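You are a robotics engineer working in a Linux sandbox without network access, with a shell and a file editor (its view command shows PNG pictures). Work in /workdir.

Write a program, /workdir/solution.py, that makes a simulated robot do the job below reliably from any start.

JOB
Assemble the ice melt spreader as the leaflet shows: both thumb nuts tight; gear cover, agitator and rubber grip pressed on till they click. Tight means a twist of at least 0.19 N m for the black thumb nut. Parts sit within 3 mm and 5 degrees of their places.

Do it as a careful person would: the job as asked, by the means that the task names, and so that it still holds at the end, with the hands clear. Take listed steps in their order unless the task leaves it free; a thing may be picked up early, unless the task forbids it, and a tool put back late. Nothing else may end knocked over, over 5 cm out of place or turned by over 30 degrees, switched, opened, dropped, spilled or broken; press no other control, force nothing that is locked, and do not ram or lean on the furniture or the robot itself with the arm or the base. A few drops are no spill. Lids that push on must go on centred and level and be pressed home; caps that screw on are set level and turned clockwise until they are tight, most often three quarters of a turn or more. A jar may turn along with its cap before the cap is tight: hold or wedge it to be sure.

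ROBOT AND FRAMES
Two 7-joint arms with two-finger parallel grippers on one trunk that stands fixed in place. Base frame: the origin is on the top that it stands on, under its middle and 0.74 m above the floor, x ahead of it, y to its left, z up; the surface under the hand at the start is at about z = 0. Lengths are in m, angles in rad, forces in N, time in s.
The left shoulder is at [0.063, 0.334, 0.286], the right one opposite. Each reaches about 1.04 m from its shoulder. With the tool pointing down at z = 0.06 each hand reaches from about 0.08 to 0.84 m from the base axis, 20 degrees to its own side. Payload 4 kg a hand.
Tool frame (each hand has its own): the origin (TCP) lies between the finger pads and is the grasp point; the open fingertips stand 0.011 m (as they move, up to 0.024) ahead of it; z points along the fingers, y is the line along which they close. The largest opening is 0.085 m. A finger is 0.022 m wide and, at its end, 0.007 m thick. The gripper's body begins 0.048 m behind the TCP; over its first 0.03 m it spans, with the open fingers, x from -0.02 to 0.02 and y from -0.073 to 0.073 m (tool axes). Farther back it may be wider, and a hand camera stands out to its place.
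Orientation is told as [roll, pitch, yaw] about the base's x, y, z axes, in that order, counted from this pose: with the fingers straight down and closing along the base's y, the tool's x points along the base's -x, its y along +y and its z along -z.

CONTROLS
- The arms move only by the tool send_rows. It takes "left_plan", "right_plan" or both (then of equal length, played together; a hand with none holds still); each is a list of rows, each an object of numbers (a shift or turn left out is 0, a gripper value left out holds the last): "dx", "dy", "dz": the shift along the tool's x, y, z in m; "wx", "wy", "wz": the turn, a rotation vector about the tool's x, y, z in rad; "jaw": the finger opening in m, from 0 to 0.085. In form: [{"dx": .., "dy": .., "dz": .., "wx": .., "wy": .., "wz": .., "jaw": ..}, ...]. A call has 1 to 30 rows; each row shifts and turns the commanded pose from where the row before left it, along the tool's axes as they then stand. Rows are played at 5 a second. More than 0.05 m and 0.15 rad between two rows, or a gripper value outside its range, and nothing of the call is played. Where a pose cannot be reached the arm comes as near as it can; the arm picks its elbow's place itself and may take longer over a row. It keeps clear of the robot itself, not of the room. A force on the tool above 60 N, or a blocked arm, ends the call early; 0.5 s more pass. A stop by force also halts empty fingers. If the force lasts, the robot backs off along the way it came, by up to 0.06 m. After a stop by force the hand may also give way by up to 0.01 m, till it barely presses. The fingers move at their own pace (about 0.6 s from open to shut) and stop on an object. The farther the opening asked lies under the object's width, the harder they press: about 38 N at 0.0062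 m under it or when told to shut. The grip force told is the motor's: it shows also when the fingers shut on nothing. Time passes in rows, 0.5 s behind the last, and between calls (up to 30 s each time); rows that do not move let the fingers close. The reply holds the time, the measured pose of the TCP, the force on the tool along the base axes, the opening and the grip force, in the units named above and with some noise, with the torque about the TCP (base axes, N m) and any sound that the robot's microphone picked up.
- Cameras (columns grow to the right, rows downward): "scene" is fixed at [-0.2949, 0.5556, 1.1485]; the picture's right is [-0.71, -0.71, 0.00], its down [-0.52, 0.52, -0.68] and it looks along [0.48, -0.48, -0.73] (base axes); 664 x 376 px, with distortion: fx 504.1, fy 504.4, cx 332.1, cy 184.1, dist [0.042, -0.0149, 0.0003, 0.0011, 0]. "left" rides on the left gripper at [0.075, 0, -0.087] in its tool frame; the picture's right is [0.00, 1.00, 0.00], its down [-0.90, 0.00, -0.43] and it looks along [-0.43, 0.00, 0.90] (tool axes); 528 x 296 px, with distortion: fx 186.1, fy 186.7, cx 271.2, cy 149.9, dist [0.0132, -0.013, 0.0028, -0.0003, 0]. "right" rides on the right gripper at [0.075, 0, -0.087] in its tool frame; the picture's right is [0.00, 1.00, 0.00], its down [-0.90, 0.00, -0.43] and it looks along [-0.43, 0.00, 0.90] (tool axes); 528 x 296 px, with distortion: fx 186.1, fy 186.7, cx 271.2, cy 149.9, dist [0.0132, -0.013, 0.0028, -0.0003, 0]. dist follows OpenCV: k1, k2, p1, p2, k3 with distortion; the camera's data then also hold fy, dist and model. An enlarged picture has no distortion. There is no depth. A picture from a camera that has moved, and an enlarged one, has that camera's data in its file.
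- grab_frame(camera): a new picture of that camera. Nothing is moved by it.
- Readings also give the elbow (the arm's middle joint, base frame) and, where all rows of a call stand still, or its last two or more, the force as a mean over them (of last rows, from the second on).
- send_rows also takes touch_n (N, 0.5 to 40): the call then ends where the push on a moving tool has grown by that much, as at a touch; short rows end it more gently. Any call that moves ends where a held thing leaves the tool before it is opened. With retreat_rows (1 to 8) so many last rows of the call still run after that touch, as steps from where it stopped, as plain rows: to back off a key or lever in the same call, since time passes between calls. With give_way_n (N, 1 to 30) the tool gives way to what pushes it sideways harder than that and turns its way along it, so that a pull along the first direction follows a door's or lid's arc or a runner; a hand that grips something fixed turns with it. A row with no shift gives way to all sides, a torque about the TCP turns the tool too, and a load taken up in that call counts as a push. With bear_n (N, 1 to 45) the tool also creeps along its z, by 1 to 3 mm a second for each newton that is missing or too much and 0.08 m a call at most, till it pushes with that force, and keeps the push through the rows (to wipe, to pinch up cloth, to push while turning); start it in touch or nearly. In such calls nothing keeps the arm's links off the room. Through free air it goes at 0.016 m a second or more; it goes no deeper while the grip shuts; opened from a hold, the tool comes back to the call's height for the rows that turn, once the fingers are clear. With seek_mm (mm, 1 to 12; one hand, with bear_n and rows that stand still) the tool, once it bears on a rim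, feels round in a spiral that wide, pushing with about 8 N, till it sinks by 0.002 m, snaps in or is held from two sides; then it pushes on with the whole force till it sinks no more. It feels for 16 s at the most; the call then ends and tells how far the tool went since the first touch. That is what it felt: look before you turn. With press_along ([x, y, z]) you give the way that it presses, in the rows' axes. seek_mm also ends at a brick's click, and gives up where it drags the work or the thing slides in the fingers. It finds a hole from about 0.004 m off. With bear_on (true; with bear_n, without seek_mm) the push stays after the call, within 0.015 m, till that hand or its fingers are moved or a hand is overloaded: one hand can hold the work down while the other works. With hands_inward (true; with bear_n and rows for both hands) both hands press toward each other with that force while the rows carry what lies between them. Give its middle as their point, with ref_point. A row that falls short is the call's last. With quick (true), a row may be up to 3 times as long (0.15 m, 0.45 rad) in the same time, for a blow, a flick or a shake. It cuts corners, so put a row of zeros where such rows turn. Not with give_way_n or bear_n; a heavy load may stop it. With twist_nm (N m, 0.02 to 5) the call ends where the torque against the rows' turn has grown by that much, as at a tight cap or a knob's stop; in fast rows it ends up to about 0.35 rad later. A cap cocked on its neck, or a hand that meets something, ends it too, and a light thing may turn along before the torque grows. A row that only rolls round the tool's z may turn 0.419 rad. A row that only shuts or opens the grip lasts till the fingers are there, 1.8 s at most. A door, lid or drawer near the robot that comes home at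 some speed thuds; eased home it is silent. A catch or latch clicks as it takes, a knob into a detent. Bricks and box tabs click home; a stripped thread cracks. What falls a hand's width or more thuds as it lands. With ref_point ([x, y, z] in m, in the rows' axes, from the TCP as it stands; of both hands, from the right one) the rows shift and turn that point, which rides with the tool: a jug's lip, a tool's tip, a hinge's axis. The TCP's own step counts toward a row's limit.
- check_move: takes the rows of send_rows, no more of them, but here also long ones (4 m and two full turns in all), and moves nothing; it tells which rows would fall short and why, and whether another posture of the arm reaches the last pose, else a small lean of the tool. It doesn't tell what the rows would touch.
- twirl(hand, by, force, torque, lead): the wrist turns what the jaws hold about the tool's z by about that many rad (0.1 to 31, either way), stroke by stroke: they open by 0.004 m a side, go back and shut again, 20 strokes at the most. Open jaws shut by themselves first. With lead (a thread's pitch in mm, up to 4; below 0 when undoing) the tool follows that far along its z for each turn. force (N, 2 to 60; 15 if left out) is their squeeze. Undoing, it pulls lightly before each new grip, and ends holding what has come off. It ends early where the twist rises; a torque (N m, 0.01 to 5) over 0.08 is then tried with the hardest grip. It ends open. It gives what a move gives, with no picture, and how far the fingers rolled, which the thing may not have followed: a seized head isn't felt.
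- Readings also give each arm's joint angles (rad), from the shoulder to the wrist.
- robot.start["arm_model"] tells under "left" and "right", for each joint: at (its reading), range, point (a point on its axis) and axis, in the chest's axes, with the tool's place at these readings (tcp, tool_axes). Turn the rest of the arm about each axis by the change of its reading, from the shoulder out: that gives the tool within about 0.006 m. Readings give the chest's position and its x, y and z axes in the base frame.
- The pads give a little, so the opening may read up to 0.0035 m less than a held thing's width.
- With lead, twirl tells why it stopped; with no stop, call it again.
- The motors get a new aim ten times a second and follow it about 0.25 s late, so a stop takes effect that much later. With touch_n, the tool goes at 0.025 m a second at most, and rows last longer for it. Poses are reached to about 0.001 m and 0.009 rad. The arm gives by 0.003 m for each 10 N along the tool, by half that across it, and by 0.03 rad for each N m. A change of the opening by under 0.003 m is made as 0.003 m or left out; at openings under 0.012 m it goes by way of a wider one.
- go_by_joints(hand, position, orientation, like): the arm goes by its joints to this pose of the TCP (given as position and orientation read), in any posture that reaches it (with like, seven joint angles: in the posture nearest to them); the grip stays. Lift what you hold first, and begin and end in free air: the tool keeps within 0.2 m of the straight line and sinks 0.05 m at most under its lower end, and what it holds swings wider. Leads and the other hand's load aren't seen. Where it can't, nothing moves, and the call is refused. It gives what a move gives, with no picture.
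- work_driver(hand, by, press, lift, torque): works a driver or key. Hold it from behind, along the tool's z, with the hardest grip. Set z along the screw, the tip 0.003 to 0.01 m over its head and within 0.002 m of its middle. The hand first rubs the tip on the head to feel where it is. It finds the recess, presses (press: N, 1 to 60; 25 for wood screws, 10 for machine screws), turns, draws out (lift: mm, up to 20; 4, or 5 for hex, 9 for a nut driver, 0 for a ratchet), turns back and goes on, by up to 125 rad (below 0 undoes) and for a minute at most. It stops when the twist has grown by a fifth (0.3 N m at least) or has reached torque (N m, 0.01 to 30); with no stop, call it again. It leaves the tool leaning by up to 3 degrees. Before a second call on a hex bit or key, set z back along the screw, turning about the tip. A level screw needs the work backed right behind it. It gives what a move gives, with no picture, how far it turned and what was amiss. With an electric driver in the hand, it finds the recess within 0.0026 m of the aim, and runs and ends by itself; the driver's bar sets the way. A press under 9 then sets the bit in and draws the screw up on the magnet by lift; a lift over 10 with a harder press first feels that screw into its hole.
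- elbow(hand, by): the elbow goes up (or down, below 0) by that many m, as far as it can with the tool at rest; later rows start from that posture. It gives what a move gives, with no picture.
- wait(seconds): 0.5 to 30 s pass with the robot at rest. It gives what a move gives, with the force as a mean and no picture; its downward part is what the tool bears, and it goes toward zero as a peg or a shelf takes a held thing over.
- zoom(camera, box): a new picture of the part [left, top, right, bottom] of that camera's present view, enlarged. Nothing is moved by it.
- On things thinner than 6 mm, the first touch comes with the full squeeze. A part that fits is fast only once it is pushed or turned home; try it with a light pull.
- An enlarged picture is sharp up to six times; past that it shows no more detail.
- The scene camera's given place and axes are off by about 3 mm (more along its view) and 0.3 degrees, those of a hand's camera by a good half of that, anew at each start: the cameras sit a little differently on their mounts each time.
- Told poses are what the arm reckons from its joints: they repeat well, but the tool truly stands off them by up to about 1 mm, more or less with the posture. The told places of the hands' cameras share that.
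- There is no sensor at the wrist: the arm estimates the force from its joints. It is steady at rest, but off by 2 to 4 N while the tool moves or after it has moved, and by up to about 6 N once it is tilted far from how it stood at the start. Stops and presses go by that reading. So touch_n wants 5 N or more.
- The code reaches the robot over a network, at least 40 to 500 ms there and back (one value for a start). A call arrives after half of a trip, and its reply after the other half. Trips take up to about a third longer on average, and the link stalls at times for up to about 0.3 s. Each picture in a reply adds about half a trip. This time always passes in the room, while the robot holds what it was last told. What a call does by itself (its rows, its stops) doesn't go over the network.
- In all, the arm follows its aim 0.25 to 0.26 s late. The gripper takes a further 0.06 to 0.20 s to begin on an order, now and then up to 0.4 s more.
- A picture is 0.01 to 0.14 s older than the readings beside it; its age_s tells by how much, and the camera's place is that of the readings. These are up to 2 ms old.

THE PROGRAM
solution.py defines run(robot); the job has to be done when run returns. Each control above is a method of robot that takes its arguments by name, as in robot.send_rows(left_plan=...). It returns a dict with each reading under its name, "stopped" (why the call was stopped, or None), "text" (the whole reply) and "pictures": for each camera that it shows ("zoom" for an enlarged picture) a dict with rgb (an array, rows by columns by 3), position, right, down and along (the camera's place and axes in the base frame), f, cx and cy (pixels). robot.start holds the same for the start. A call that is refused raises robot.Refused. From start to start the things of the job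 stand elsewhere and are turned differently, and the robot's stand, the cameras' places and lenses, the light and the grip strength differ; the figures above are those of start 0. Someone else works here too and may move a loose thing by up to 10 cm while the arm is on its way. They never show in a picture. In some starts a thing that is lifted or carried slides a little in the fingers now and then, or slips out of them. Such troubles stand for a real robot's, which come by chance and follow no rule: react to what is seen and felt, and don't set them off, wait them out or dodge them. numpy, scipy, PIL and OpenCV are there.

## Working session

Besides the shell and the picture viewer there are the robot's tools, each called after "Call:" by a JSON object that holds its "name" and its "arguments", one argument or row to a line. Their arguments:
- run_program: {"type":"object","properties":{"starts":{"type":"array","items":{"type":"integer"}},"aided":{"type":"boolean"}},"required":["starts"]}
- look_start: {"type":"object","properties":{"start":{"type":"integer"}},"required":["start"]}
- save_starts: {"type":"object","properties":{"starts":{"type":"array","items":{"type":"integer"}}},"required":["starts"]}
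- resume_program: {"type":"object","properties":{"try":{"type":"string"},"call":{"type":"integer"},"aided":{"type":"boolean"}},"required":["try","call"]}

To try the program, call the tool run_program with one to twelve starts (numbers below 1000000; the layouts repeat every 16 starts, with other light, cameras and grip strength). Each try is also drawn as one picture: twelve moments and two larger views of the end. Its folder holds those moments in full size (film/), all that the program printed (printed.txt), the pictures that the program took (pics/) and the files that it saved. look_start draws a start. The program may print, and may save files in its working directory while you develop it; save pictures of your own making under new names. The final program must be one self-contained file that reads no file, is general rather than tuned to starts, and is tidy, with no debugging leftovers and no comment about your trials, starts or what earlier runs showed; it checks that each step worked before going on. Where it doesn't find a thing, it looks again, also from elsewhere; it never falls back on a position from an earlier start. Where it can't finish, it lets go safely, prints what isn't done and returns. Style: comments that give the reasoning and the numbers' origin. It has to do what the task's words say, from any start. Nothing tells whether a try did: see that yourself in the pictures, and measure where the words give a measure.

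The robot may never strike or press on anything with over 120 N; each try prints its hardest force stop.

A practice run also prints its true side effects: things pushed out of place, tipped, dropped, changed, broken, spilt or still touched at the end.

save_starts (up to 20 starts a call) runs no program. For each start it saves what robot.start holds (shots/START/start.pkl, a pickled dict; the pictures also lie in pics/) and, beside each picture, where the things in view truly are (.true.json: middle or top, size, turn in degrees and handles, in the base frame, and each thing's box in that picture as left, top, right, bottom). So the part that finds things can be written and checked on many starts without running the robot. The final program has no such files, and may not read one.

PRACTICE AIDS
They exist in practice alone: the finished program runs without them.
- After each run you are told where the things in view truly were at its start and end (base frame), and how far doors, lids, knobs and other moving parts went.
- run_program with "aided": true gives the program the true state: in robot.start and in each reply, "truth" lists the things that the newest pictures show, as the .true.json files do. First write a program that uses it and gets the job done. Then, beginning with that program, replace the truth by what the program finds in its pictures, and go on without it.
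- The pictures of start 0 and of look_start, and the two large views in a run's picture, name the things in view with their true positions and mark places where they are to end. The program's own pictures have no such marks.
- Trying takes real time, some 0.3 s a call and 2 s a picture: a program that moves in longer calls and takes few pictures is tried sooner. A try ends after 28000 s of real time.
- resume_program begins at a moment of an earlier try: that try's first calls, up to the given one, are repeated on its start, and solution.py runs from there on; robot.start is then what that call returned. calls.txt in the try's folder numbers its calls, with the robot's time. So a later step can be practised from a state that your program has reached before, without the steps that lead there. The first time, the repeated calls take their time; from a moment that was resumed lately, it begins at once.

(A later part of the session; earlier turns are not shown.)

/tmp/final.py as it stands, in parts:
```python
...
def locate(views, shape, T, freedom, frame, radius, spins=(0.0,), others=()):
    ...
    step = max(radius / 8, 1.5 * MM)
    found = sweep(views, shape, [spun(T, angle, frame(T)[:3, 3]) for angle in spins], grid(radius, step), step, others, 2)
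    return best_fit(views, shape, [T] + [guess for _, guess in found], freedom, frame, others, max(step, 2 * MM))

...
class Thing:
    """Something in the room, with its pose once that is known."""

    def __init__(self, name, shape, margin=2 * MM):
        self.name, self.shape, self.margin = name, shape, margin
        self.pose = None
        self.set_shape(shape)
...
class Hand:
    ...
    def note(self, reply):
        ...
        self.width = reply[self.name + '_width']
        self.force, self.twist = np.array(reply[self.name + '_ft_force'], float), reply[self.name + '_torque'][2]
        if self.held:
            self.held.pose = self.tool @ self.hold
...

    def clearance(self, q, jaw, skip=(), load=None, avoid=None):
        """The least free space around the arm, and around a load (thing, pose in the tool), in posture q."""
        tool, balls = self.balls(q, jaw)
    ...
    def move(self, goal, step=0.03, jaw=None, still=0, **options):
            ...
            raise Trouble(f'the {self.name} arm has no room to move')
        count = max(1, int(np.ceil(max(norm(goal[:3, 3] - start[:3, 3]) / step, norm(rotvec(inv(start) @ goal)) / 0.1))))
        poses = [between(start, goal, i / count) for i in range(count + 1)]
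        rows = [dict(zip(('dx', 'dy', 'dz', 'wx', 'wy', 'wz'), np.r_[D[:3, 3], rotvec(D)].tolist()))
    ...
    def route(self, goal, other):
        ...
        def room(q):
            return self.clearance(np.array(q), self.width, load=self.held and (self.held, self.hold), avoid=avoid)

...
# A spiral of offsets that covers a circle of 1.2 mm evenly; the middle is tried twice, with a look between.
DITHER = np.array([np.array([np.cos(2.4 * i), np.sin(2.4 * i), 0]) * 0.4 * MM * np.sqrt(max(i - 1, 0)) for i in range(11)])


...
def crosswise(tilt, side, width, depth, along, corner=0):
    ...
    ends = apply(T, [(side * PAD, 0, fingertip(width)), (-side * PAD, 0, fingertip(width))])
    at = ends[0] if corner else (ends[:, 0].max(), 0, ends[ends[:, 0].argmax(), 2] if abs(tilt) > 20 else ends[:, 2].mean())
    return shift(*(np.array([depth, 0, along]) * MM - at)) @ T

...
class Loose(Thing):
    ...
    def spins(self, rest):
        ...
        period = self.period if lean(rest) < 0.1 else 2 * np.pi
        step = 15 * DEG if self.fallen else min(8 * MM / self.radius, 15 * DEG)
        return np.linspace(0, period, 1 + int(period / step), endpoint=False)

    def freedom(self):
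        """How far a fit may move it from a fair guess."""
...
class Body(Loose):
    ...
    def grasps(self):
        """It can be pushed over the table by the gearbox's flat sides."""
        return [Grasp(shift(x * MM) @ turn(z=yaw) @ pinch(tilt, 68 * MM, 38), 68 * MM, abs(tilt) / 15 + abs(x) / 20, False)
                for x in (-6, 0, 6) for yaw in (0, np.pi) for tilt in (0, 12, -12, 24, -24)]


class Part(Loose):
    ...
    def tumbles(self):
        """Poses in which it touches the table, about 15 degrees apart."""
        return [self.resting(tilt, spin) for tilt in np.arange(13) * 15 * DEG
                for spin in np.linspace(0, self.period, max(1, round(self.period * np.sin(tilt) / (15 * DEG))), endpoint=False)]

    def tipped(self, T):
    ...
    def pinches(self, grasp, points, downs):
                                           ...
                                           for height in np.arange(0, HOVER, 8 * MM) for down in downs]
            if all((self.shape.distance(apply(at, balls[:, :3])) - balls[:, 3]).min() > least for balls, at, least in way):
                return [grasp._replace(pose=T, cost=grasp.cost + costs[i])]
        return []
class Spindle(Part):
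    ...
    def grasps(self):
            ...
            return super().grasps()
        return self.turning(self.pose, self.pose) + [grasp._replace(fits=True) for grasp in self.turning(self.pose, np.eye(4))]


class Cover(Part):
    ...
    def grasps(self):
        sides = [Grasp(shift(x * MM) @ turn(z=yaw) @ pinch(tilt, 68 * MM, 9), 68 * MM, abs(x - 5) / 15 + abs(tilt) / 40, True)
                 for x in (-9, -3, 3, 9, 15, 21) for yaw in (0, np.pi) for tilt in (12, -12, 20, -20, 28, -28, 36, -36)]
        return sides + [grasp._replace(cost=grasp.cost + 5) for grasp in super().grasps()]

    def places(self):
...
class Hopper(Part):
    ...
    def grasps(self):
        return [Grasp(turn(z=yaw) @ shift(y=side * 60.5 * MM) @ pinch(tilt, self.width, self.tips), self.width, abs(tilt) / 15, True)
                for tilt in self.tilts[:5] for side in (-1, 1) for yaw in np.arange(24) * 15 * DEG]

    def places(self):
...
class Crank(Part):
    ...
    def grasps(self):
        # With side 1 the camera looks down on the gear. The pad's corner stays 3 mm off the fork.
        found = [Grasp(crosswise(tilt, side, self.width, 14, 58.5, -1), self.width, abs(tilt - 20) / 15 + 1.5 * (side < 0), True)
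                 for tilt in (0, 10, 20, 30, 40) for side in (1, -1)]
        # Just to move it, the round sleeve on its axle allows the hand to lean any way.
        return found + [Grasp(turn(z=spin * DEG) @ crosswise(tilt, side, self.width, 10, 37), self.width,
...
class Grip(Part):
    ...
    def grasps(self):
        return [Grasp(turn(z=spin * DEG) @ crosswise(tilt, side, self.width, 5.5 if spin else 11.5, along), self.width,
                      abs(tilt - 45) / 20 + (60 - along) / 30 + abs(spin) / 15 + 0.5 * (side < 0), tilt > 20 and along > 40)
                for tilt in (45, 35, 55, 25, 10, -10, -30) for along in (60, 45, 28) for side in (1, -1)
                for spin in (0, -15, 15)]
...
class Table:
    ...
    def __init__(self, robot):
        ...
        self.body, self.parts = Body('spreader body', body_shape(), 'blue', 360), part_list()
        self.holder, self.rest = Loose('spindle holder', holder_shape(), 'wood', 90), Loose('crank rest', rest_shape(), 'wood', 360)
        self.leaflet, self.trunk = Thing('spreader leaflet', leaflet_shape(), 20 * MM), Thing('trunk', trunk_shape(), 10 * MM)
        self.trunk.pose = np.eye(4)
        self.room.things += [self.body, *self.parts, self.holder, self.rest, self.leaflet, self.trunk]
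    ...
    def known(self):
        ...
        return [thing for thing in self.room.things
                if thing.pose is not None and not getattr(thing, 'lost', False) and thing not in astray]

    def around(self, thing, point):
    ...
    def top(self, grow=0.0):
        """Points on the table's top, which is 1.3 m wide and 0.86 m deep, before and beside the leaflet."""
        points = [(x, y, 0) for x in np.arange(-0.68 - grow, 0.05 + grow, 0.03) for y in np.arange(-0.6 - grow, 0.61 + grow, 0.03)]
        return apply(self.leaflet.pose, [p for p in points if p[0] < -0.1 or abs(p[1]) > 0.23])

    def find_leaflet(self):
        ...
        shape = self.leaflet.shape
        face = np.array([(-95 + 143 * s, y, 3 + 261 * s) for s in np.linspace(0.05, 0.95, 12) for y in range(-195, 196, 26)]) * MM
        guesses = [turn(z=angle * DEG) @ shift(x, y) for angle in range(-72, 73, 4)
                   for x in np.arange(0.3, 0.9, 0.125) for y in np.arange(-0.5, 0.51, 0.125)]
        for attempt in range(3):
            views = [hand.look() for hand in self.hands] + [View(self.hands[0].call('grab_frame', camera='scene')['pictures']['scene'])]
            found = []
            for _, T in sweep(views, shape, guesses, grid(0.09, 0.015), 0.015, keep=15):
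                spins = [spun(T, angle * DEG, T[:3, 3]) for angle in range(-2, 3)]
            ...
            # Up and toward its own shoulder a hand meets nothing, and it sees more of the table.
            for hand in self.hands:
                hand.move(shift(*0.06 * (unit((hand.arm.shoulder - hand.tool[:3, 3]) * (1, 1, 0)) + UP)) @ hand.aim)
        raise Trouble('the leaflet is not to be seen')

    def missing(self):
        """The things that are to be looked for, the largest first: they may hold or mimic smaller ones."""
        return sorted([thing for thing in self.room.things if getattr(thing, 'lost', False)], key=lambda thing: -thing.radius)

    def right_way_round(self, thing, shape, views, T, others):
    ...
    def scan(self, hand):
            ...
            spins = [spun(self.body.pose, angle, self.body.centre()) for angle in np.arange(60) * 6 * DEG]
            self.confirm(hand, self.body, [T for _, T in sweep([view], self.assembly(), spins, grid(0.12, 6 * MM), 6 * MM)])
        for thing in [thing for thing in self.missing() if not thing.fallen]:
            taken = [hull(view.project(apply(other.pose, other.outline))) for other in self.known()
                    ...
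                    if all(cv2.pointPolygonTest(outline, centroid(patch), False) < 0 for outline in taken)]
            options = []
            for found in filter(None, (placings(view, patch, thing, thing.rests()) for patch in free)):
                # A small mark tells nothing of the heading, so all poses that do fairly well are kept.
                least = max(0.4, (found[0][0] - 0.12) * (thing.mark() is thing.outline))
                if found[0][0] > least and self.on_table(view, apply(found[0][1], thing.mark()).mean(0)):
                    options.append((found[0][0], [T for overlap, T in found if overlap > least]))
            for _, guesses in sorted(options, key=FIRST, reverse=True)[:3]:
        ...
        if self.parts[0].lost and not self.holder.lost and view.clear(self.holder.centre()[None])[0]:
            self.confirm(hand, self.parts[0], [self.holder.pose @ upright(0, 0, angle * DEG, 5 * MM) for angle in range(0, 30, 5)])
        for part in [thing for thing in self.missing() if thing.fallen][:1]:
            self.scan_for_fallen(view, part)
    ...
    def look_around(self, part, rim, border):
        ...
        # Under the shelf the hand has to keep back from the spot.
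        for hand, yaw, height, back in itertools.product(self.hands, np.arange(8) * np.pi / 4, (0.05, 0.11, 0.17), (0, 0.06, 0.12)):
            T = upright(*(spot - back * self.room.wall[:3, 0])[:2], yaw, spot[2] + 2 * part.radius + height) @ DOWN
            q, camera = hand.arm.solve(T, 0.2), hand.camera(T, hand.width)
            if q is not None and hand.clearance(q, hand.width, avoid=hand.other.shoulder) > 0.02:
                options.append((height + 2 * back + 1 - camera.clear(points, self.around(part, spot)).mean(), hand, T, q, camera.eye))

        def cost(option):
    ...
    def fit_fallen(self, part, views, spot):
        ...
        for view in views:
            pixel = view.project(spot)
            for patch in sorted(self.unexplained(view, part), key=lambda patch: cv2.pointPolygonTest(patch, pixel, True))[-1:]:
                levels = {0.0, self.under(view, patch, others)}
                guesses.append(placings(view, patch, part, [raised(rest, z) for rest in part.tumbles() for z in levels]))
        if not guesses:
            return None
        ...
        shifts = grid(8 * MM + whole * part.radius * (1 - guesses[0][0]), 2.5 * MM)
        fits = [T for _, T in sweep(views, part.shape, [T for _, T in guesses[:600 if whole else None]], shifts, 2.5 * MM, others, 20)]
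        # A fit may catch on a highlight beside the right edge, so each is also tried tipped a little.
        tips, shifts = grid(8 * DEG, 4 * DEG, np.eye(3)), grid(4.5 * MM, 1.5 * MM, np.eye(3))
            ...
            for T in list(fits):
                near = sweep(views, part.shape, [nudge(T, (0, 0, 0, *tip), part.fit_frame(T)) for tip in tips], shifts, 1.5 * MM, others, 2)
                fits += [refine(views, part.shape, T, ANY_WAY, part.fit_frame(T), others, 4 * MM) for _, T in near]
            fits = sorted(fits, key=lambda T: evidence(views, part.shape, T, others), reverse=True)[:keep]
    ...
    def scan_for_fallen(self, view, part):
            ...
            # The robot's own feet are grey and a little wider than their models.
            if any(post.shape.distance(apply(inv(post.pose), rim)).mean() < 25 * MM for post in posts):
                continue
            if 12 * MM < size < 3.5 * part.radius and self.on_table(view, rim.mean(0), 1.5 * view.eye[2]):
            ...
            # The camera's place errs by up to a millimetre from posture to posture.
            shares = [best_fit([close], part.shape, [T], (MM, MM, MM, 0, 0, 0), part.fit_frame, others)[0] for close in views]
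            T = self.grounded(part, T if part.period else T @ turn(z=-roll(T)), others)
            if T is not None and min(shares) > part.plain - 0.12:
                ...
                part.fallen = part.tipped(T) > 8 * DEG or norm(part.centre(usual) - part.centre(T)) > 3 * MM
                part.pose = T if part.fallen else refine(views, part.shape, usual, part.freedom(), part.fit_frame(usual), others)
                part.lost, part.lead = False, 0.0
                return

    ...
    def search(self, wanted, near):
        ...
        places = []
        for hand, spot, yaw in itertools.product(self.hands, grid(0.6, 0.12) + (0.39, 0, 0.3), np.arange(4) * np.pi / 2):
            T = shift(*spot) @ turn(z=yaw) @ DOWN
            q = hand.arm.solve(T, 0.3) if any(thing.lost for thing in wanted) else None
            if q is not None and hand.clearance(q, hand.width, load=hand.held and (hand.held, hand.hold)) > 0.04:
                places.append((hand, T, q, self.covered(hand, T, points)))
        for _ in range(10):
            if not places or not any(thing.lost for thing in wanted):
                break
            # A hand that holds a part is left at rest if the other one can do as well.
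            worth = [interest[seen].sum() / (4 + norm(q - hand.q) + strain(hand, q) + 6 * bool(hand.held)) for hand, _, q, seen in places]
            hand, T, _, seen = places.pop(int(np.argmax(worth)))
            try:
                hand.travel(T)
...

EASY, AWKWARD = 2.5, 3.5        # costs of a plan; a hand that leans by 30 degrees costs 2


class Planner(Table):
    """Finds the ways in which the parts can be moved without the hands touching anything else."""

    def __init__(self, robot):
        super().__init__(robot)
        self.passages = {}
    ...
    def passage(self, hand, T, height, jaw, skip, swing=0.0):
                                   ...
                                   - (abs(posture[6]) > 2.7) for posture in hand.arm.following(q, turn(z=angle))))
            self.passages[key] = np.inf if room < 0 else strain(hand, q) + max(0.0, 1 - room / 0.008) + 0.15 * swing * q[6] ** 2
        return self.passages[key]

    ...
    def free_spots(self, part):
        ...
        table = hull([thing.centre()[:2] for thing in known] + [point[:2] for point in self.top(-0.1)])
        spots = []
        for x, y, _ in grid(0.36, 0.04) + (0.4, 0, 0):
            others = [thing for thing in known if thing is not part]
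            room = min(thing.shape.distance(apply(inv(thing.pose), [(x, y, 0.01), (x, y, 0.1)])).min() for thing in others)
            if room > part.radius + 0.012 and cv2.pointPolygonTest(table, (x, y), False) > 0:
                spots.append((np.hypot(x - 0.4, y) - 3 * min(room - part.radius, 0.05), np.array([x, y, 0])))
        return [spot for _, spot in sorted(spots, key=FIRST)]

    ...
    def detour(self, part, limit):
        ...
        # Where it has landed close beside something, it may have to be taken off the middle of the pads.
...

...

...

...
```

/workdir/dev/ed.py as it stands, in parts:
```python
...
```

```bash
cd /workdir; sed -i 's/if isinstance(n, ast.ExceptHandler)}/if isinstance(n, ast.ExceptHandler) and n.name}/' dev/final.py; cat > /tmp/e1.py <<'EOF'
import sys; sys.path.insert(0,'dev')
from ed import *
sub('c', """    found = sweep(views, shape, [spun(T, angle, frame(T)[:3, 3]) for angle in spins], grid(radius, step), step, others, 2)
""", """    guesses = [spun(T, angle, frame(T)[:3, 3]) for angle in spins]
    found = sweep(views, shape, guesses, grid(radius, step), step, others, 2)
""")
sub('e', """        count = max(1, int(np.ceil(max(norm(goal[:3, 3] - start[:3, 3]) / step, norm(rotvec(inv(start) @ goal)) / 0.1))))
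""", """        # A row may turn by 0.15 rad at most, and a call may have 30 rows.
        length, angle = norm(goal[:3, 3] - start[:3, 3]), norm(rotvec(inv(start) @ goal))
        count = max(1, int(np.ceil(max(length / step, angle / 0.1))))
""")
sub('f', """DITHER = np.array([np.array([np.cos(2.4 * i), np.sin(2.4 * i), 0]) * 0.4 * MM * np.sqrt(max(i - 1, 0)) for i in range(11)])
""", """DITHER = np.array([turn(z=2.4 * i)[:3, 0] * 0.4 * MM * np.sqrt(max(i - 1, 0)) for i in range(11)])
""")
sub('f', """    at = ends[0] if corner else (ends[:, 0].max(), 0, ends[ends[:, 0].argmax(), 2] if abs(tilt) > 20 else ends[:, 2].mean())
""", """    lowest = ends[ends[:, 0].argmax()]
    at = ends[0] if corner else (lowest[0], 0, lowest[2] if abs(tilt) > 20 else ends[:, 2].mean())
""")
sub('f', '''        """It can be pushed over the table by the gearbox's flat sides."""
        return [Grasp(shift(x * MM) @ turn(z=yaw) @ pinch(tilt, 68 * MM, 38), 68 * MM, abs(tilt) / 15 + abs(x) / 20, False)
''', '''        """It can be pushed over the table by the gearbox's flat sides."""
        width = 68 * MM
        return [Grasp(shift(x * MM) @ turn(z=yaw) @ pinch(tilt, width, 38), width, abs(tilt) / 15 + abs(x) / 20, False)
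''')
sub('f', """        return [self.resting(tilt, spin) for tilt in np.arange(13) * 15 * DEG
                for spin in np.linspace(0, self.period, max(1, round(self.period * np.sin(tilt) / (15 * DEG))), endpoint=False)]
""", """        step = 15 * DEG
        counts = {tilt: max(1, round(self.period * np.sin(tilt) / step)) for tilt in np.arange(13) * step}
        return [self.resting(tilt, self.period * i / count) for tilt, count in counts.items() for i in range(count)]
""")
sub('f', """            if all((self.shape.distance(apply(at, balls[:, :3])) - balls[:, 3]).min() > least for balls, at, least in way):
""", """            if all(np.all(self.shape.distance(apply(at, balls[:, :3])) > balls[:, 3] + air) for balls, at, air in way):
""")
sub('f', """        return self.turning(self.pose, self.pose) + [grasp._replace(fits=True) for grasp in self.turning(self.pose, np.eye(4))]
""", """        erecting = [grasp._replace(fits=True) for grasp in self.turning(self.pose, np.eye(4))]
        return self.turning(self.pose, self.pose) + erecting
""")
sub('f', """        sides = [Grasp(shift(x * MM) @ turn(z=yaw) @ pinch(tilt, 68 * MM, 9), 68 * MM, abs(x - 5) / 15 + abs(tilt) / 40, True)
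                 for x in (-9, -3, 3, 9, 15, 21) for yaw in (0, np.pi) for tilt in (12, -12, 20, -20, 28, -28, 36, -36)]
""", """        sides = [Grasp(shift(x * MM) @ turn(z=yaw) @ pinch(tilt, 68 * MM, 9), 68 * MM,
                       abs(x - 5) / 15 + abs(tilt) / 40, True)
                 for x in (-9, -3, 3, 9, 15, 21) for yaw in (0, np.pi) for tilt in (12, -12, 20, -20, 28, -28, 36, -36)]
""")
sub('f', """        return [Grasp(turn(z=yaw) @ shift(y=side * 60.5 * MM) @ pinch(tilt, self.width, self.tips), self.width, abs(tilt) / 15, True)
""", """        return [Grasp(turn(z=yaw) @ shift(y=side * 60.5 * MM) @ pinch(tilt, self.width, self.tips), self.width,
                      abs(tilt) / 15, True)
""")
sub('f', """        found = [Grasp(crosswise(tilt, side, self.width, 14, 58.5, -1), self.width, abs(tilt - 20) / 15 + 1.5 * (side < 0), True)
""", """        found = [Grasp(crosswise(tilt, side, self.width, 14, 58.5, -1), self.width,
                       abs(tilt - 20) / 15 + 1.5 * (side < 0), True)
""")
sub('f', """        return [Grasp(turn(z=spin * DEG) @ crosswise(tilt, side, self.width, 5.5 if spin else 11.5, along), self.width,
                      abs(tilt - 45) / 20 + (60 - along) / 30 + abs(spin) / 15 + 0.5 * (side < 0), tilt > 20 and along > 40)
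""", """        # Only a hold near the closed end keeps the hand above the body while the grip is pressed home.
        return [Grasp(turn(z=spin * DEG) @ crosswise(tilt, side, self.width, 5.5 if spin else 11.5, along), self.width,
                      abs(tilt - 45) / 20 + (60 - along) / 30 + abs(spin) / 15 + 0.5 * (side < 0),
                      tilt > 20 and along > 40)
""")
sub('g', """        self.holder, self.rest = Loose('spindle holder', holder_shape(), 'wood', 90), Loose('crank rest', rest_shape(), 'wood', 360)
        self.leaflet, self.trunk = Thing('spreader leaflet', leaflet_shape(), 20 * MM), Thing('trunk', trunk_shape(), 10 * MM)
""", """        self.holder = Loose('spindle holder', holder_shape(), 'wood', 90)
        self.rest = Loose('crank rest', rest_shape(), 'wood', 360)
        # The leaflet is seen from afar only, so it gets a wide margin.
        self.leaflet = Thing('spreader leaflet', leaflet_shape(), 20 * MM)
        self.trunk = Thing('trunk', trunk_shape(), 10 * MM)
""")
sub('g', """        points = [(x, y, 0) for x in np.arange(-0.68 - grow, 0.05 + grow, 0.03) for y in np.arange(-0.6 - grow, 0.61 + grow, 0.03)]
        return apply(self.leaflet.pose, [p for p in points if p[0] < -0.1 or abs(p[1]) > 0.23])
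""", """        points = itertools.product(np.arange(-0.68 - grow, 0.05 + grow, 0.03), np.arange(-0.6 - grow, 0.61 + grow, 0.03))
        return apply(self.leaflet.pose, [(x, y, 0) for x, y in points if x < -0.1 or abs(y) > 0.23])
""".replace("        points = itertools.product(np.arange(-0.68 - grow, 0.05 + grow, 0.03), np.arange(-0.6 - grow, 0.61 + grow, 0.03))\n", "        xs, ys = np.arange(-0.68 - grow, 0.05 + grow, 0.03), np.arange(-0.6 - grow, 0.61 + grow, 0.03)\n").replace("for x, y in points if", "for x in xs for y in ys if"))
sub('g', """        face = np.array([(-95 + 143 * s, y, 3 + 261 * s) for s in np.linspace(0.05, 0.95, 12) for y in range(-195, 196, 26)]) * MM
""", """        face = MM * np.array([(-95 + 143 * s, y, 3 + 261 * s)
                              for s in np.linspace(0.05, 0.95, 12) for y in range(-195, 196, 26)])
        # It may stand anywhere ahead within the arms' reach, roughly facing the robot.
""")
sub('g', """            views = [hand.look() for hand in self.hands] + [View(self.hands[0].call('grab_frame', camera='scene')['pictures']['scene'])]
""", """            views = [hand.look() for hand in self.hands]
            views.append(View(self.hands[0].call('grab_frame', camera='scene')['pictures']['scene']))
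""")
sub('g', """        return sorted([thing for thing in self.room.things if getattr(thing, 'lost', False)], key=lambda thing: -thing.radius)
""", """        return sorted([thing for thing in self.room.things if thing.lost], key=lambda thing: -thing.radius)
""")
sub('g', """                if thing.pose is not None and not getattr(thing, 'lost', False) and thing not in astray]
""", """                if thing.pose is not None and not thing.lost and thing not in astray]
""")
sub('e', '''    """Something in the room, with its pose once that is known."""

''', '''    """Something in the room, with its pose once that is known."""

    lost = False

''')
sub('g', """            self.confirm(hand, self.body, [T for _, T in sweep([view], self.assembly(), spins, grid(0.12, 6 * MM), 6 * MM)])
""", """            found = sweep([view], self.assembly(), spins, grid(0.12, 6 * MM), 6 * MM)
            self.confirm(hand, self.body, [T for _, T in found])
""")
sub('g', """            self.confirm(hand, self.parts[0], [self.holder.pose @ upright(0, 0, angle * DEG, 5 * MM) for angle in range(0, 30, 5)])
""", """            guesses = [self.holder.pose @ upright(0, 0, angle * DEG, 5 * MM) for angle in range(0, 30, 5)]
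            self.confirm(hand, self.parts[0], guesses)
""")
sub('g', """        for hand, yaw, height, back in itertools.product(self.hands, np.arange(8) * np.pi / 4, (0.05, 0.11, 0.17), (0, 0.06, 0.12)):
""", """        for hand, yaw, height, back in itertools.product(self.hands, np.arange(8) * np.pi / 4, (0.05, 0.11, 0.17),
                                                         (0, 0.06, 0.12)):
""")
sub('g', """                options.append((height + 2 * back + 1 - camera.clear(points, self.around(part, spot)).mean(), hand, T, q, camera.eye))
""", """                hidden = 1 - camera.clear(points, self.around(part, spot)).mean()
                options.append((height + 2 * back + hidden, hand, T, q, camera.eye))
""")
sub('g', """            pixel = view.project(spot)
            for patch in sorted(self.unexplained(view, part), key=lambda patch: cv2.pointPolygonTest(patch, pixel, True))[-1:]:
                levels = {0.0, self.under(view, patch, others)}
                guesses.append(placings(view, patch, part, [raised(rest, z) for rest in part.tumbles() for z in levels]))
""", """            pixel, strange = view.project(spot), self.unexplained(view, part)
            for patch in sorted(strange, key=lambda patch: cv2.pointPolygonTest(patch, pixel, True))[-1:]:
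                rests = [raised(rest, z) for rest in part.tumbles() for z in {0.0, self.under(view, patch, others)}]
                guesses.append(placings(view, patch, part, rests))
""".replace("                rests = [raised(rest, z) for rest in part.tumbles() for z in {0.0, self.under(view, patch, others)}]\n", "                levels = {0.0, self.under(view, patch, others)}\n                rests = [raised(rest, z) for rest in part.tumbles() for z in levels]\n"))
sub('g', """        fits = [T for _, T in sweep(views, part.shape, [T for _, T in guesses[:600 if whole else None]], shifts, 2.5 * MM, others, 20)]
""", """        guesses = [T for _, T in guesses[:600 if whole else None]]
        fits = [T for _, T in sweep(views, part.shape, guesses, shifts, 2.5 * MM, others, 20)]
""")
sub('g', """                near = sweep(views, part.shape, [nudge(T, (0, 0, 0, *tip), part.fit_frame(T)) for tip in tips], shifts, 1.5 * MM, others, 2)
""", """                tipped = [nudge(T, (0, 0, 0, *tip), part.fit_frame(T)) for tip in tips]
                near = sweep(views, part.shape, tipped, shifts, 1.5 * MM, others, 2)
""")
sub('g', """            shares = [best_fit([close], part.shape, [T], (MM, MM, MM, 0, 0, 0), part.fit_frame, others)[0] for close in views]
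""", """            play = (MM, MM, MM, 0, 0, 0)
            shares = [best_fit([close], part.shape, [T], play, part.fit_frame, others)[0] for close in views]
""")
sub('g', """                part.pose = T if part.fallen else refine(views, part.shape, usual, part.freedom(), part.fit_frame(usual), others)
                part.lost, part.lead = False, 0.0
""", """                if not part.fallen:
                    T = refine(views, part.shape, usual, part.freedom(), part.fit_frame(usual), others)
                part.pose, part.lost, part.lead = T, False, 0.0
""")
sub('g', """        for hand in self.hands:
            seen = self.covered(hand, hand.tool, points)
            if interest[seen].sum() > 0.1 * interest.sum() and hand.tool[2, 3] > 0.2 and any(thing.lost for thing in wanted):
""", """
        def wanting():
            return any(thing.lost for thing in wanted)

        # A hand that is high enough looks from where it is first. What has been seen keeps a quarter of its interest.
        for hand in self.hands:
            seen = self.covered(hand, hand.tool, points)
            if interest[seen].sum() > 0.1 * interest.sum() and hand.tool[2, 3] > 0.2 and wanting():
""")
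sub('g', """        for hand, spot, yaw in itertools.product(self.hands, grid(0.6, 0.12) + (0.39, 0, 0.3), np.arange(4) * np.pi / 2):
            T = shift(*spot) @ turn(z=yaw) @ DOWN
            q = hand.arm.solve(T, 0.3) if any(thing.lost for thing in wanted) else None
            if q is not None and hand.clearance(q, hand.width, load=hand.held and (hand.held, hand.hold)) > 0.04:
""", """        # The lookouts are 0.3 m up, just above the leaflet, and cover all that the arms reach.
        for hand, spot, yaw in itertools.product(self.hands, grid(0.6, 0.12) + (0.39, 0, 0.3), (0, 90, 180, 270)):
            T = shift(*spot) @ turn(z=yaw * DEG) @ DOWN
            q = hand.arm.solve(T, 0.3) if wanting() else None
            if q is not None and hand.clearance(q, hand.width, load=hand.cargo()) > 0.04:
""")
sub('g', """            if not places or not any(thing.lost for thing in wanted):
""", """            if not places or not wanting():
""")
sub('g', """            worth = [interest[seen].sum() / (4 + norm(q - hand.q) + strain(hand, q) + 6 * bool(hand.held)) for hand, _, q, seen in places]
""", """            worth = [interest[seen].sum() / (4 + norm(q - hand.q) + strain(hand, q) + 6 * bool(hand.held))
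                     for hand, _, q, seen in places]
""")
sub('e', """    def clearance(self, q, jaw, skip=(), load=None, avoid=None):
""", """    def cargo(self):
        return self.held and (self.held, self.hold)

    def clearance(self, q, jaw, skip=(), load=None, avoid=None):
""")
sub('e', "load=self.held and (self.held, self.hold), avoid=avoid)", "load=self.cargo(), avoid=avoid)")
sub('h', """            self.passages[key] = np.inf if room < 0 else strain(hand, q) + max(0.0, 1 - room / 0.008) + 0.15 * swing * q[6] ** 2
""", """            # Under 8 mm of room costs extra, and so does rolling with the wrist far from its middle.
            self.passages[key] = np.inf if room < 0 else (strain(hand, q) + max(0.0, 1 - room / 0.008)
                                                          + 0.15 * swing * q[6] ** 2)
""")
sub('h', """        spots = []
        for x, y, _ in grid(0.36, 0.04) + (0.4, 0, 0):
            others = [thing for thing in known if thing is not part]
            room = min(thing.shape.distance(apply(inv(thing.pose), [(x, y, 0.01), (x, y, 0.1)])).min() for thing in others)
            if room > part.radius + 0.012 and cv2.pointPolygonTest(table, (x, y), False) > 0:
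                spots.append((np.hypot(x - 0.4, y) - 3 * min(room - part.radius, 0.05), np.array([x, y, 0])))
""", """        spots, others = [], [thing for thing in known if thing is not part]
        for x, y, _ in grid(0.36, 0.04) + MIDDLE:
            room = least_distance(others, [(x, y, 0.01), (x, y, 0.1)])
            if room > part.radius + 0.012 and cv2.pointPolygonTest(table, (x, y), False) > 0:
                spots.append((norm((x, y, 0) - MIDDLE) - 3 * min(room - part.radius, 0.05), np.array([x, y, 0])))
""")
sub('h', """EASY, AWKWARD = 2.5, 3.5        # costs of a plan; a hand that leans by 30 degrees costs 2

""", """EASY, AWKWARD = 2.5, 3.5        # costs of a plan; a hand that leans by 30 degrees costs 2
MIDDLE = np.array([0.4, 0, 0])  # halfway along the reach of both hands


def least_distance(things, points):
    return min(thing.shape.distance(apply(inv(thing.pose), points)).min() for thing in things)

""")
sub('h', """        edgewise = (grasp._replace(pose=shift(*by * MM * unit(np.cross(grasp.pose[:3, 1], part.pose[2, :3]))) @ grasp.pose,
                                   cost=grasp.cost + abs(by) / 4) for grasp in part.grasps() for by in (4, -4, 7, -7, 9, -9))
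""", """        edgewise = (Grasp(shift(*by * MM * unit(np.cross(T[:3, 1], part.pose[2, :3]))) @ T, width, cost + abs(by) / 4, fits)
                    for T, width, cost, fits in part.grasps() for by in (4, -4, 7, -7, 9, -9))
""".replace("cost + abs(by) / 4, fits)\n", "\n                          cost + abs(by) / 4, fits)\n").replace(", \n", ",\n"))
sub('h', """            onward = [] if final or not takes else [grasp for stage in part.stages(rest)[:-1] for grasp in part.turning(rest, stage)]
            for _, hand, grasp, T in itertools.chain.from_iterable(itertools.islice(self.put_downs(part, takes, rest), 8)):
                if final or self.takes(part, T, onward):
                    return hand, grasp, T
""", """            stages = [] if final or not takes else part.stages(rest)[:-1]
            onward = [grasp for stage in stages for grasp in part.turning(rest, stage)]
            for options in itertools.islice(self.put_downs(part, takes, rest), 8):
                for _, hand, grasp, T in options:
                    if final or self.takes(part, T, onward):
                        return hand, grasp, T
""")
sub('h', '''        """A hand, its pose with the shut fingertips on the part's top, and a shift that takes the part into the open."""
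''', '''        """A hand, its pose with the shut fingertips on the part's top, and a shift of 5 cm into the open."""
''')
sub('h', """            return min(thing.shape.distance(apply(inv(thing.pose), points[:200] + way)).min() for thing in others)
""", """            return least_distance(others, points[:200] + way)
""")
sub('h', """        poses = [(abs(tilt) / 15, turn(z=yaw) @ turn(y=tilt * DEG) @ DOWN) for yaw in np.arange(12) * 30 * DEG for tilt in (0, 15, -15, 30, -30)]
        poses = [(cost, shift(*top) @ T @ shift(np.sign(round(T[2, 0], 3)) * PAD, 0, -fingertip(0))) for cost, T in poses]
        for way in sorted(ways, key=lambda way: 0.2 * norm((top + way)[:2] - (0.4, 0)) - min(room(way), 0.04))[:4]:
            cost, hand, T = min(((cost + sum(self.passage(hand, at, HOVER, 0.0, part) for at in (T, shift(*way) @ T)), hand, T)
                                 for cost, T in poses for hand in self.hands), key=FIRST)
            if cost < np.inf:
""", """        poses = [(abs(tilt) / 15, turn(z=yaw) @ turn(y=tilt * DEG) @ DOWN @ shift(np.sign(tilt) * PAD, 0, -fingertip(0)))
                 for yaw in np.arange(12) * 30 * DEG for tilt in (0, 15, -15, 30, -30)]
        for way in sorted(ways, key=lambda way: 0.2 * norm((top + way - MIDDLE)[:2]) - min(room(way), 0.04))[:4]:
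            cost, hand, T = min(((cost + sum(self.passage(hand, shift(*at) @ T, HOVER, 0.0, part) for at in (top, top + way)),
                                  hand, shift(*top) @ T) for cost, T in poses for hand in self.hands), key=FIRST)
            if cost < np.inf:
""".replace("""        poses = [(abs(tilt) / 15, turn(z=yaw) @ turn(y=tilt * DEG) @ DOWN @ shift(np.sign(tilt) * PAD, 0, -fingertip(0)))
                 for yaw in np.arange(12) * 30 * DEG for tilt in (0, 15, -15, 30, -30)]
""", """        poses = {tilt: turn(y=tilt * DEG) @ DOWN @ shift(np.sign(tilt) * PAD, 0, -fingertip(0))
                 for tilt in (0, 15, -15, 30, -30)}
""").replace("""            cost, hand, T = min(((cost + sum(self.passage(hand, shift(*at) @ T, HOVER, 0.0, part) for at in (top, top + way)),
                                  hand, shift(*top) @ T) for cost, T in poses for hand in self.hands), key=FIRST)
""", """            options = []
            for yaw, tilt, hand in itertools.product(np.arange(12) * 30 * DEG, poses, self.hands):
                ends = [shift(*at) @ turn(z=yaw) @ poses[tilt] for at in (top, top + way)]
                options.append((abs(tilt) / 15 + sum(self.passage(hand, T, HOVER, 0.0, part) for T in ends), hand, ends[0]))
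            cost, hand, T = min(options, key=FIRST)
""".replace("                options.append((abs(tilt) / 15 + sum(self.passage(hand, T, HOVER, 0.0, part) for T in ends), hand, ends[0]))\n", "                cost = abs(tilt) / 15 + sum(self.passage(hand, T, HOVER, 0.0, part) for T in ends)\n                options.append((cost, hand, ends[0]))\n")))
sub('h', """        takes = [(grasp.cost + self.passage(hand, body.pose @ grasp.pose, HOVER, body.opening(grasp), None), hand, grasp)
                 for grasp in body.grasps() for hand in self.hands]
""", """        takes = [(g.cost + self.passage(h, body.pose @ g.pose, HOVER, body.opening(g), None), h, g)
                 for g in body.grasps() for h in self.hands]
""")
sub('h', """            if cost > EASY and min(thing.shape.distance(apply(inv(thing.pose), swept)).min() for thing in others) > 10 * MM:
""", """            if cost > EASY and least_distance(others, swept) > 10 * MM:
""")
sub('i', """        T = refine(views, hand.held_shape(), part.pose, (1 * MM, 1 * MM, 0.1 * MM, 0.01, 0.01, 0.05), part.fit_frame(part.pose),
                   self.around(part, part.centre()))
""", """        freedom, others = (1 * MM, 1 * MM, 0.1 * MM, 0.01, 0.01, 0.05), self.around(part, part.centre())
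        T = refine(views, hand.held_shape(), part.pose, freedom, part.fit_frame(part.pose), others)
""")
sub('i', """            start, *moves = (raised(self.body.pose @ seat, height * MM) @ shift(*out * aside * MM) @ T @ inv(hand.hold)
                             for height, aside, T in ((11, 1.7, tip), (5.2, 1.7, tip), (5.2, -1, tip), (1.5, -1, np.eye(4))))
""", """            # Heights and offsets in mm: over the corner, 0.8 mm past its top, drawn in, and level.
            way = (11, 1.7, tip), (5.2, 1.7, tip), (5.2, -1, tip), (1.5, -1, np.eye(4))
            start, *moves = (raised(self.body.pose @ seat, height * MM) @ shift(*out * aside * MM) @ T @ inv(hand.hold)
                             for height, aside, T in way)
""")
sub('i', """        guesses = sweep(views, part.shape, spins, np.arange(0, part.guides[0] + 3 * MM, MM)[:, None] * UP, 1.5 * MM, others, 2)
""", """        heights = np.arange(0, part.guides[0] + 3 * MM, MM)[:, None] * UP
        guesses = sweep(views, part.shape, spins, heights, 1.5 * MM, others, 2)
""")
sub('i', """                stopped = hand.call('twirl', hand=hand.name, by=stroke, force=12, torque=0.08, lead=PITCH / MM)['stopped']
                hand.aim = hand.tool
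""", """                reply = hand.call('twirl', hand=hand.name, by=stroke, force=12, torque=0.08, lead=PITCH / MM)
                stopped, hand.aim = reply['stopped'], hand.tool
""")
sub('i', """        detour = cost > AWKWARD and not part.is_on() and (self.detour(part, EASY) or self.detour(part, min(cost - 1, 9)))
""", """        awkward = cost > AWKWARD and not part.is_on()
        detour = awkward and (self.detour(part, EASY) or self.detour(part, min(cost - 1, 9)))
""")
sub('i', """            free = hand.clearance(hand.q, hand.width, load=hand.held and (hand.held, hand.hold)) > 0.04 and hand.tool[2, 3] > 0.2
""", """            free = hand.clearance(hand.q, hand.width, load=hand.cargo()) > 0.04 and hand.tool[2, 3] > 0.2
""")
sub('g', """            if any(post.shape.distance(apply(inv(post.pose), rim)).mean() < 25 * MM for post in posts):
""", """            if any(post.shape.distance(apply(inv(post.pose), rim)).mean() < 25 * MM for post in posts):
""")
EOF
python3 /tmp/e1.py && python3 dev/final.py /tmp/final.py; awk 'length>120' /tmp/final.py; python3 - <<'EOF'
import sys; sys.path.insert(0,'/tmp')
import final as F, numpy as np
for tilt in (15,-15):
    T=F.turn(y=tilt*F.DEG)@F.DOWN; print(tilt, np.sign(round(T[2,0],3)))
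EOF
```

```text
undefined set()
unused {'touched'}
attributes never read {'force'}
  in twin unused set() {'T'}
  in usable unused set() {'hold'}
  in misses unused set() {'T'}
  in squeezed unused set() {'width', 'direction'}
  in asides unused set() {'guide'}
  in fit_part unused {'share'} set()
  in pass_guide unused {'touched'} set()
2694 lines; 0 over 120
15 1.0
-15 -1.0
```

```bash
cd /workdir; python3 - <<'EOF'
import sys; sys.path.insert(0,'dev')
from ed import *
sub('i', """            touched = self.lower(hand, 2.5 * MM + part.dip, force=6 + 2 * (attempt > 1), step=0.8 * MM)
            self.show(hand, part, seat, guide, f'  {guide / MM:.0f} ' + ('touch' if touched else 'free'))  # DEV
""", """            self.lower(hand, 2.5 * MM + part.dip, force=6 + 2 * (attempt > 1), step=0.8 * MM)
            self.show(hand, part, seat, guide, f'  {guide / MM:.0f} ' + ('touch' if hand.reply['stopped'] else 'free'))  # DEV
""")
sub('i', """        share, T = locate(views, part.shape, part.pose, part.freedom(), part.fit_frame, radius, spins, others)
        note(part.name, share, T, part.pose, views, part.shape, others)  # DEV
""", """        T = locate(views, part.shape, part.pose, part.freedom(), part.fit_frame, radius, spins, others)[1]
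        note(part.name, support(views, part.shape, T, others)[0], T, part.pose, views, part.shape, others)  # DEV
""")
sub('e', """        self.force, self.twist = np.array(reply[self.name + '_ft_force'], float), reply[self.name + '_torque'][2]
""", """        self.twist = reply[self.name + '_torque'][2]
        self.force = np.array(reply[self.name + '_ft_force'], float)  # DEV
""")
EOF
python3 dev/final.py /tmp/final.py; cat dev/off.py; head -30 dev/t7.py dev/t8.py dev/t9.py dev/t10.py | cut -c1-170 | head -90; ls dev
```

```text
undefined set()
unused set()
attributes never read set()
  in twin unused set() {'T'}
  in usable unused set() {'hold'}
  in misses unused set() {'T'}
  in squeezed unused set() {'width', 'direction'}
  in asides unused set() {'guide'}
2694 lines; 0 over 120
# offline: planning on the saved starts
import pickle,glob,sys,os,json,time
os.chdir('/tmp')
for _f in sorted(glob.glob('/workdir/src/[a-y]_*.py'))+['/workdir/dev/hooks.py']: exec(compile(open(_f).read(),_f,'exec'))
class Fake:
    Refused=KeyError
    def __init__(s,n): s.start=pickle.load(open(f'/workdir/shots/{n}/start.pkl','rb'))
def truths(n):
    out=[]
    for c in ('scene','left','right'):
        for t in json.load(open(f'/workdir/shots/{n}/pics/000_{c}.true.json'))['things']:
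            if not any(u['name']==t['name'] and u['centre']==t['centre'] for u in out): out.append(t)
    extra={4:[dict(name='agitator',centre=[0.045,-0.157,0.009],yaw=-93.0)]}.get(n,[])
    m=96+n+16*(n<4)
    for c in ('scene','left','right') if n<16 else []:
        for t in json.load(open(f'/workdir/shots/{m}/pics/000_{c}.true.json'))['things']+extra:
            if not any(u['name']==t['name'] and norm(np.array(u['centre'])-t['centre'])<0.01 for u in out): out.append(t)
    return out
def bench_at(n):
    b=Bench(Fake(n)); seed(b,truths(n)); return b
class Sim(Fake):
    """kinematic stand-in: moves succeed, pictures are not taken"""
    def attach(s,b):
        s.b=b; s.state={h.name:dict(q=h.q.copy(),T=h.tool.copy(),w=.085) for h in b.hands}; s.t=0; s.n=0; s.worst=(1,'')
    def reply(s,stopped=None):
        r=dict(t=s.t,stopped=stopped); s.n+=1
        for n,st in s.state.items():
            r.update({n+'_position':st['T'][:3,3],n+'_orientation':Rotation.from_matrix((st['T']@DOWN)[:3,:3]).as_euler('xyz'),n+'_joint angles':st['q'],n+'_width':st['w'],n+'_ft_force':[0,0,0],n+'_torque':[0,0,0]})
        return r
    def wait(s,seconds): return s.reply()
    def twirl(s,**k): return dict(s.reply(),text='',**{'fingers rolled':3})
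    def go_by_joints(s,hand,position,orientation,like):
        st=s.state[hand]; st['q']=np.array(like); st['T']=pose(Rotation.from_euler('xyz',orientation).as_matrix(),position)@DOWN
        return s.reply()
    def send_rows(s,**k):
        h=[h for h in s.b.hands if h.name+'_plan' in k][0]; st=s.state[h.name]
        for row in k[h.name+'_plan']:
            T=st['T']@shift(*[row.get(a,0) for a in ('dx','dy','dz')])@turn(*[row.get(a,0) for a in ('wx','wy','wz')])
            q=h.arm.solve(T,0.0)
            if q is None or np.abs(q-st['q']).max()>1.2: return s.reply()
            st['q'],st['T']=q,T
            if 'jaw' in row: st['w']=row['jaw']+(0.009 if row['jaw']<st['w']-0.015 and T[2,3]<0.11 and h.jaw<0.062 and s.b.__dict__.get('closing') else 0)
        return s.reply()
def sim_at(n):
    r=Sim(n); b=Bench(r); seed(b,truths(n)); r.attach(b); return b
def state_at(run,call=10**6):
    """offline bench in the state of a run at a call (arms at their start postures)"""
    class R(Fake):
        def __init__(s): s.start=pickle.load(open(f'/workdir/runs/{run}/states.pkl','rb'))
        def wait(s,seconds): return s.start
    return restore(R(),run,call)
==> dev/t7.py <==
exec(open('/workdir/dev/off.py').read())
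for n in map(int, sys.argv[1:]):
    t=time.time(); b=bench_at(n)
    c=b.hardest(b.body.pose,9); p=b.better_stand()
    print(n,'hardest %.1f'%c, 'push' if p else '', '%.1f'%b.hardest(p[2],9) if p else '', '%.0fs'%(time.time()-t), flush=True)

==> dev/t8.py <==
# offline: can typical fallen poses be righted?
exec(open('/workdir/dev/off.py').read())
CASES=[(0,94.5,15),(0,94.5,15),(0,94.5,15),(1,0,0),(1,101,165),(8,141,0),(8,90,-70),(7,135,10),(6,90,0),(10,62,0),(1,97,88),(1,97,-88),(2,167,0),(2,180,0),(2,90,0),(2,90,
rng=np.random.default_rng(int(sys.argv[1]))
for i,pol,rl in CASES if len(sys.argv)<3 else [c for c in CASES if str(c[0]) in sys.argv[2:]]:
    b=bench_at(int(rng.integers(16))); p=b.parts[i]
    for q in b.parts[:i]: q.fitted=q.seat; q.pose=b.body.pose@q.seat
    if p.pose is None: continue
    c=p.centre(); R=p.resting(pol*DEG,rl*DEG); p.fall()
    p.pose=upright(*c[:2],rng.uniform(0,6.3))@shift(*-p.centre(R)*(1,1,0))@R; p.lost=False
    out=[]; t=time.time()
    if i==0:
        p.fallen=False; cost,h,g=b.plan(p,p.pose); d=cost>AWKWARD and (b.detour(p,EASY) or b.detour(p,min(cost-1,9))); out.append('detour %.1f'%b.plan(p,d[2])[0] if d els
    for k in range(4 if i else 0):
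        try: h,g,T=b.righting(p)
        except Trouble as e: out.append('FAIL'); break
        out.append('%s w%.0f c%.1f %.0f/%.0f ->%.0f'%(h.name[0],g.width/MM,g.cost,lean(p.pose@g.pose@DOWN)/DEG,lean(T@g.pose@DOWN)/DEG,lean(T)/DEG))
        p.pose=T
        if p.tipped(T)<0.1 or p.outcome(T)<0.2: break
        out[-1]+='(%.0f)'%(p.outcome(T)/DEG)
        if i==10 and lean(T)<2: p.pose=upright(*T[:2,3],bearing(T))@p.resting(61.2*DEG)
    print(p.name,pol,rl,'|',' | '.join(out),'%.0fs'%(time.time()-t),flush=True)

==> dev/t9.py <==
# offline: refit the two-view notes of fallen parts. usage: t9.py rundir n...
exec(open('/workdir/dev/show.py').read().split("if __name__")[0])
import time
def say(*a): pass
d=rundir(sys.argv[1]); ims=[]
class Off(Table):
    def __init__(s,N): s.N=N
    def known(s):
        out=[]
        for sh,T in s.N['others']: t=Thing('x',sh); t.pose=T; out.append(t)
        return out
    def around(s,part,spot): return s.N['others']
    def top(s): return np.vstack([v.on_level(np.array([(x,y) for x in range(10,520,30) for y in range(10,290,30)],float),0) for v in s.N['views']])
for n in sys.argv[2:]:
    N=load_note(d,n); part=[p for p in part_list() if p.name==N['label'][7:]][0]; part.pose=np.eye(4); part.fall()
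    v=N['views']; b=Off(N); t=time.time()
    spot=N['before'][:3,3] if lean(N['before'])==0 else apply(N['before'],part.mark()).mean(0)
    T=b.fit_fallen(part,v,spot)
    shares=[best_fit([c],part.shape,[T],(MM,MM,MM,0,0,0),part.fit_frame,N['others'])[0] for c in v]
    print(n,part.name,np.round(shares,2),'lean %.0f roll %.0f low %.1f'%(lean(T)/DEG,roll(T)/DEG,apply(T,part.corners)[:,2].min()/MM),np.round(part.centre(T)/MM),'ok' if 
    ims+=[draw(c,[(part.shape,T)],N['others'],0.7,label=n) for c in v]
sheet(ims,4)

==> dev/t10.py <==
# offline: tilted hypotheses for the crank's check
exec(open('/workdir/dev/show.py').read().split("if __name__")[0])
import re
for d in sorted(glob.glob('/workdir/runs/074_start*')+glob.glob('/workdir/runs/063_start*')):
    L=open(d+'/log.txt').read()
    if '== gear crank' not in L: continue
    m=re.search(r'n(\d+) check',L[L.index('== gear crank'):])
    if not m: continue
    N=load_note(d,m[1]); goal=N['before']; v=N['views']; sh=crank_shape(); out=[]
    for a in (0,4,8,12):
        G=nudge(goal,(0,0,0,0,a*DEG,0),goal@shift(z=52*MM))
        T=refine(v,sh,G,(0.7*MM,0.7*MM,2*MM,.03,.03,.1),shift(*apply(G,(0,0,.046))),N['others'])
        out.append('%.2f z%.1f r%.1f'%(support(v,sh,T,N['others'])[0],(T-goal)[2,3]/MM,(rotvec(T@inv(goal))@N['axes'][:3,:3])[1]/DEG))
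    print(d[-12:],' | '.join(out))
base.py
build.sh
ed.py
final.py
fl.sh
hooks.py
lg.sh
lib.py
masks.py
meas.py
mont.py
off.py
off_prop.py
show.py
sum.sh
t1.py
t10.py
t2.py
t3.py
t4.py
t5.py
t6.py
t7.py
t8.py
t9.py
tail0.py
tail1.py
tail10.py
tail11.py
tail12.py
tail13.py
tail2.py
tail3.py
tail4.py
tail5.py
tail6.py
tail7.py
tail8.py
tail9.py
tail9_held.py
```

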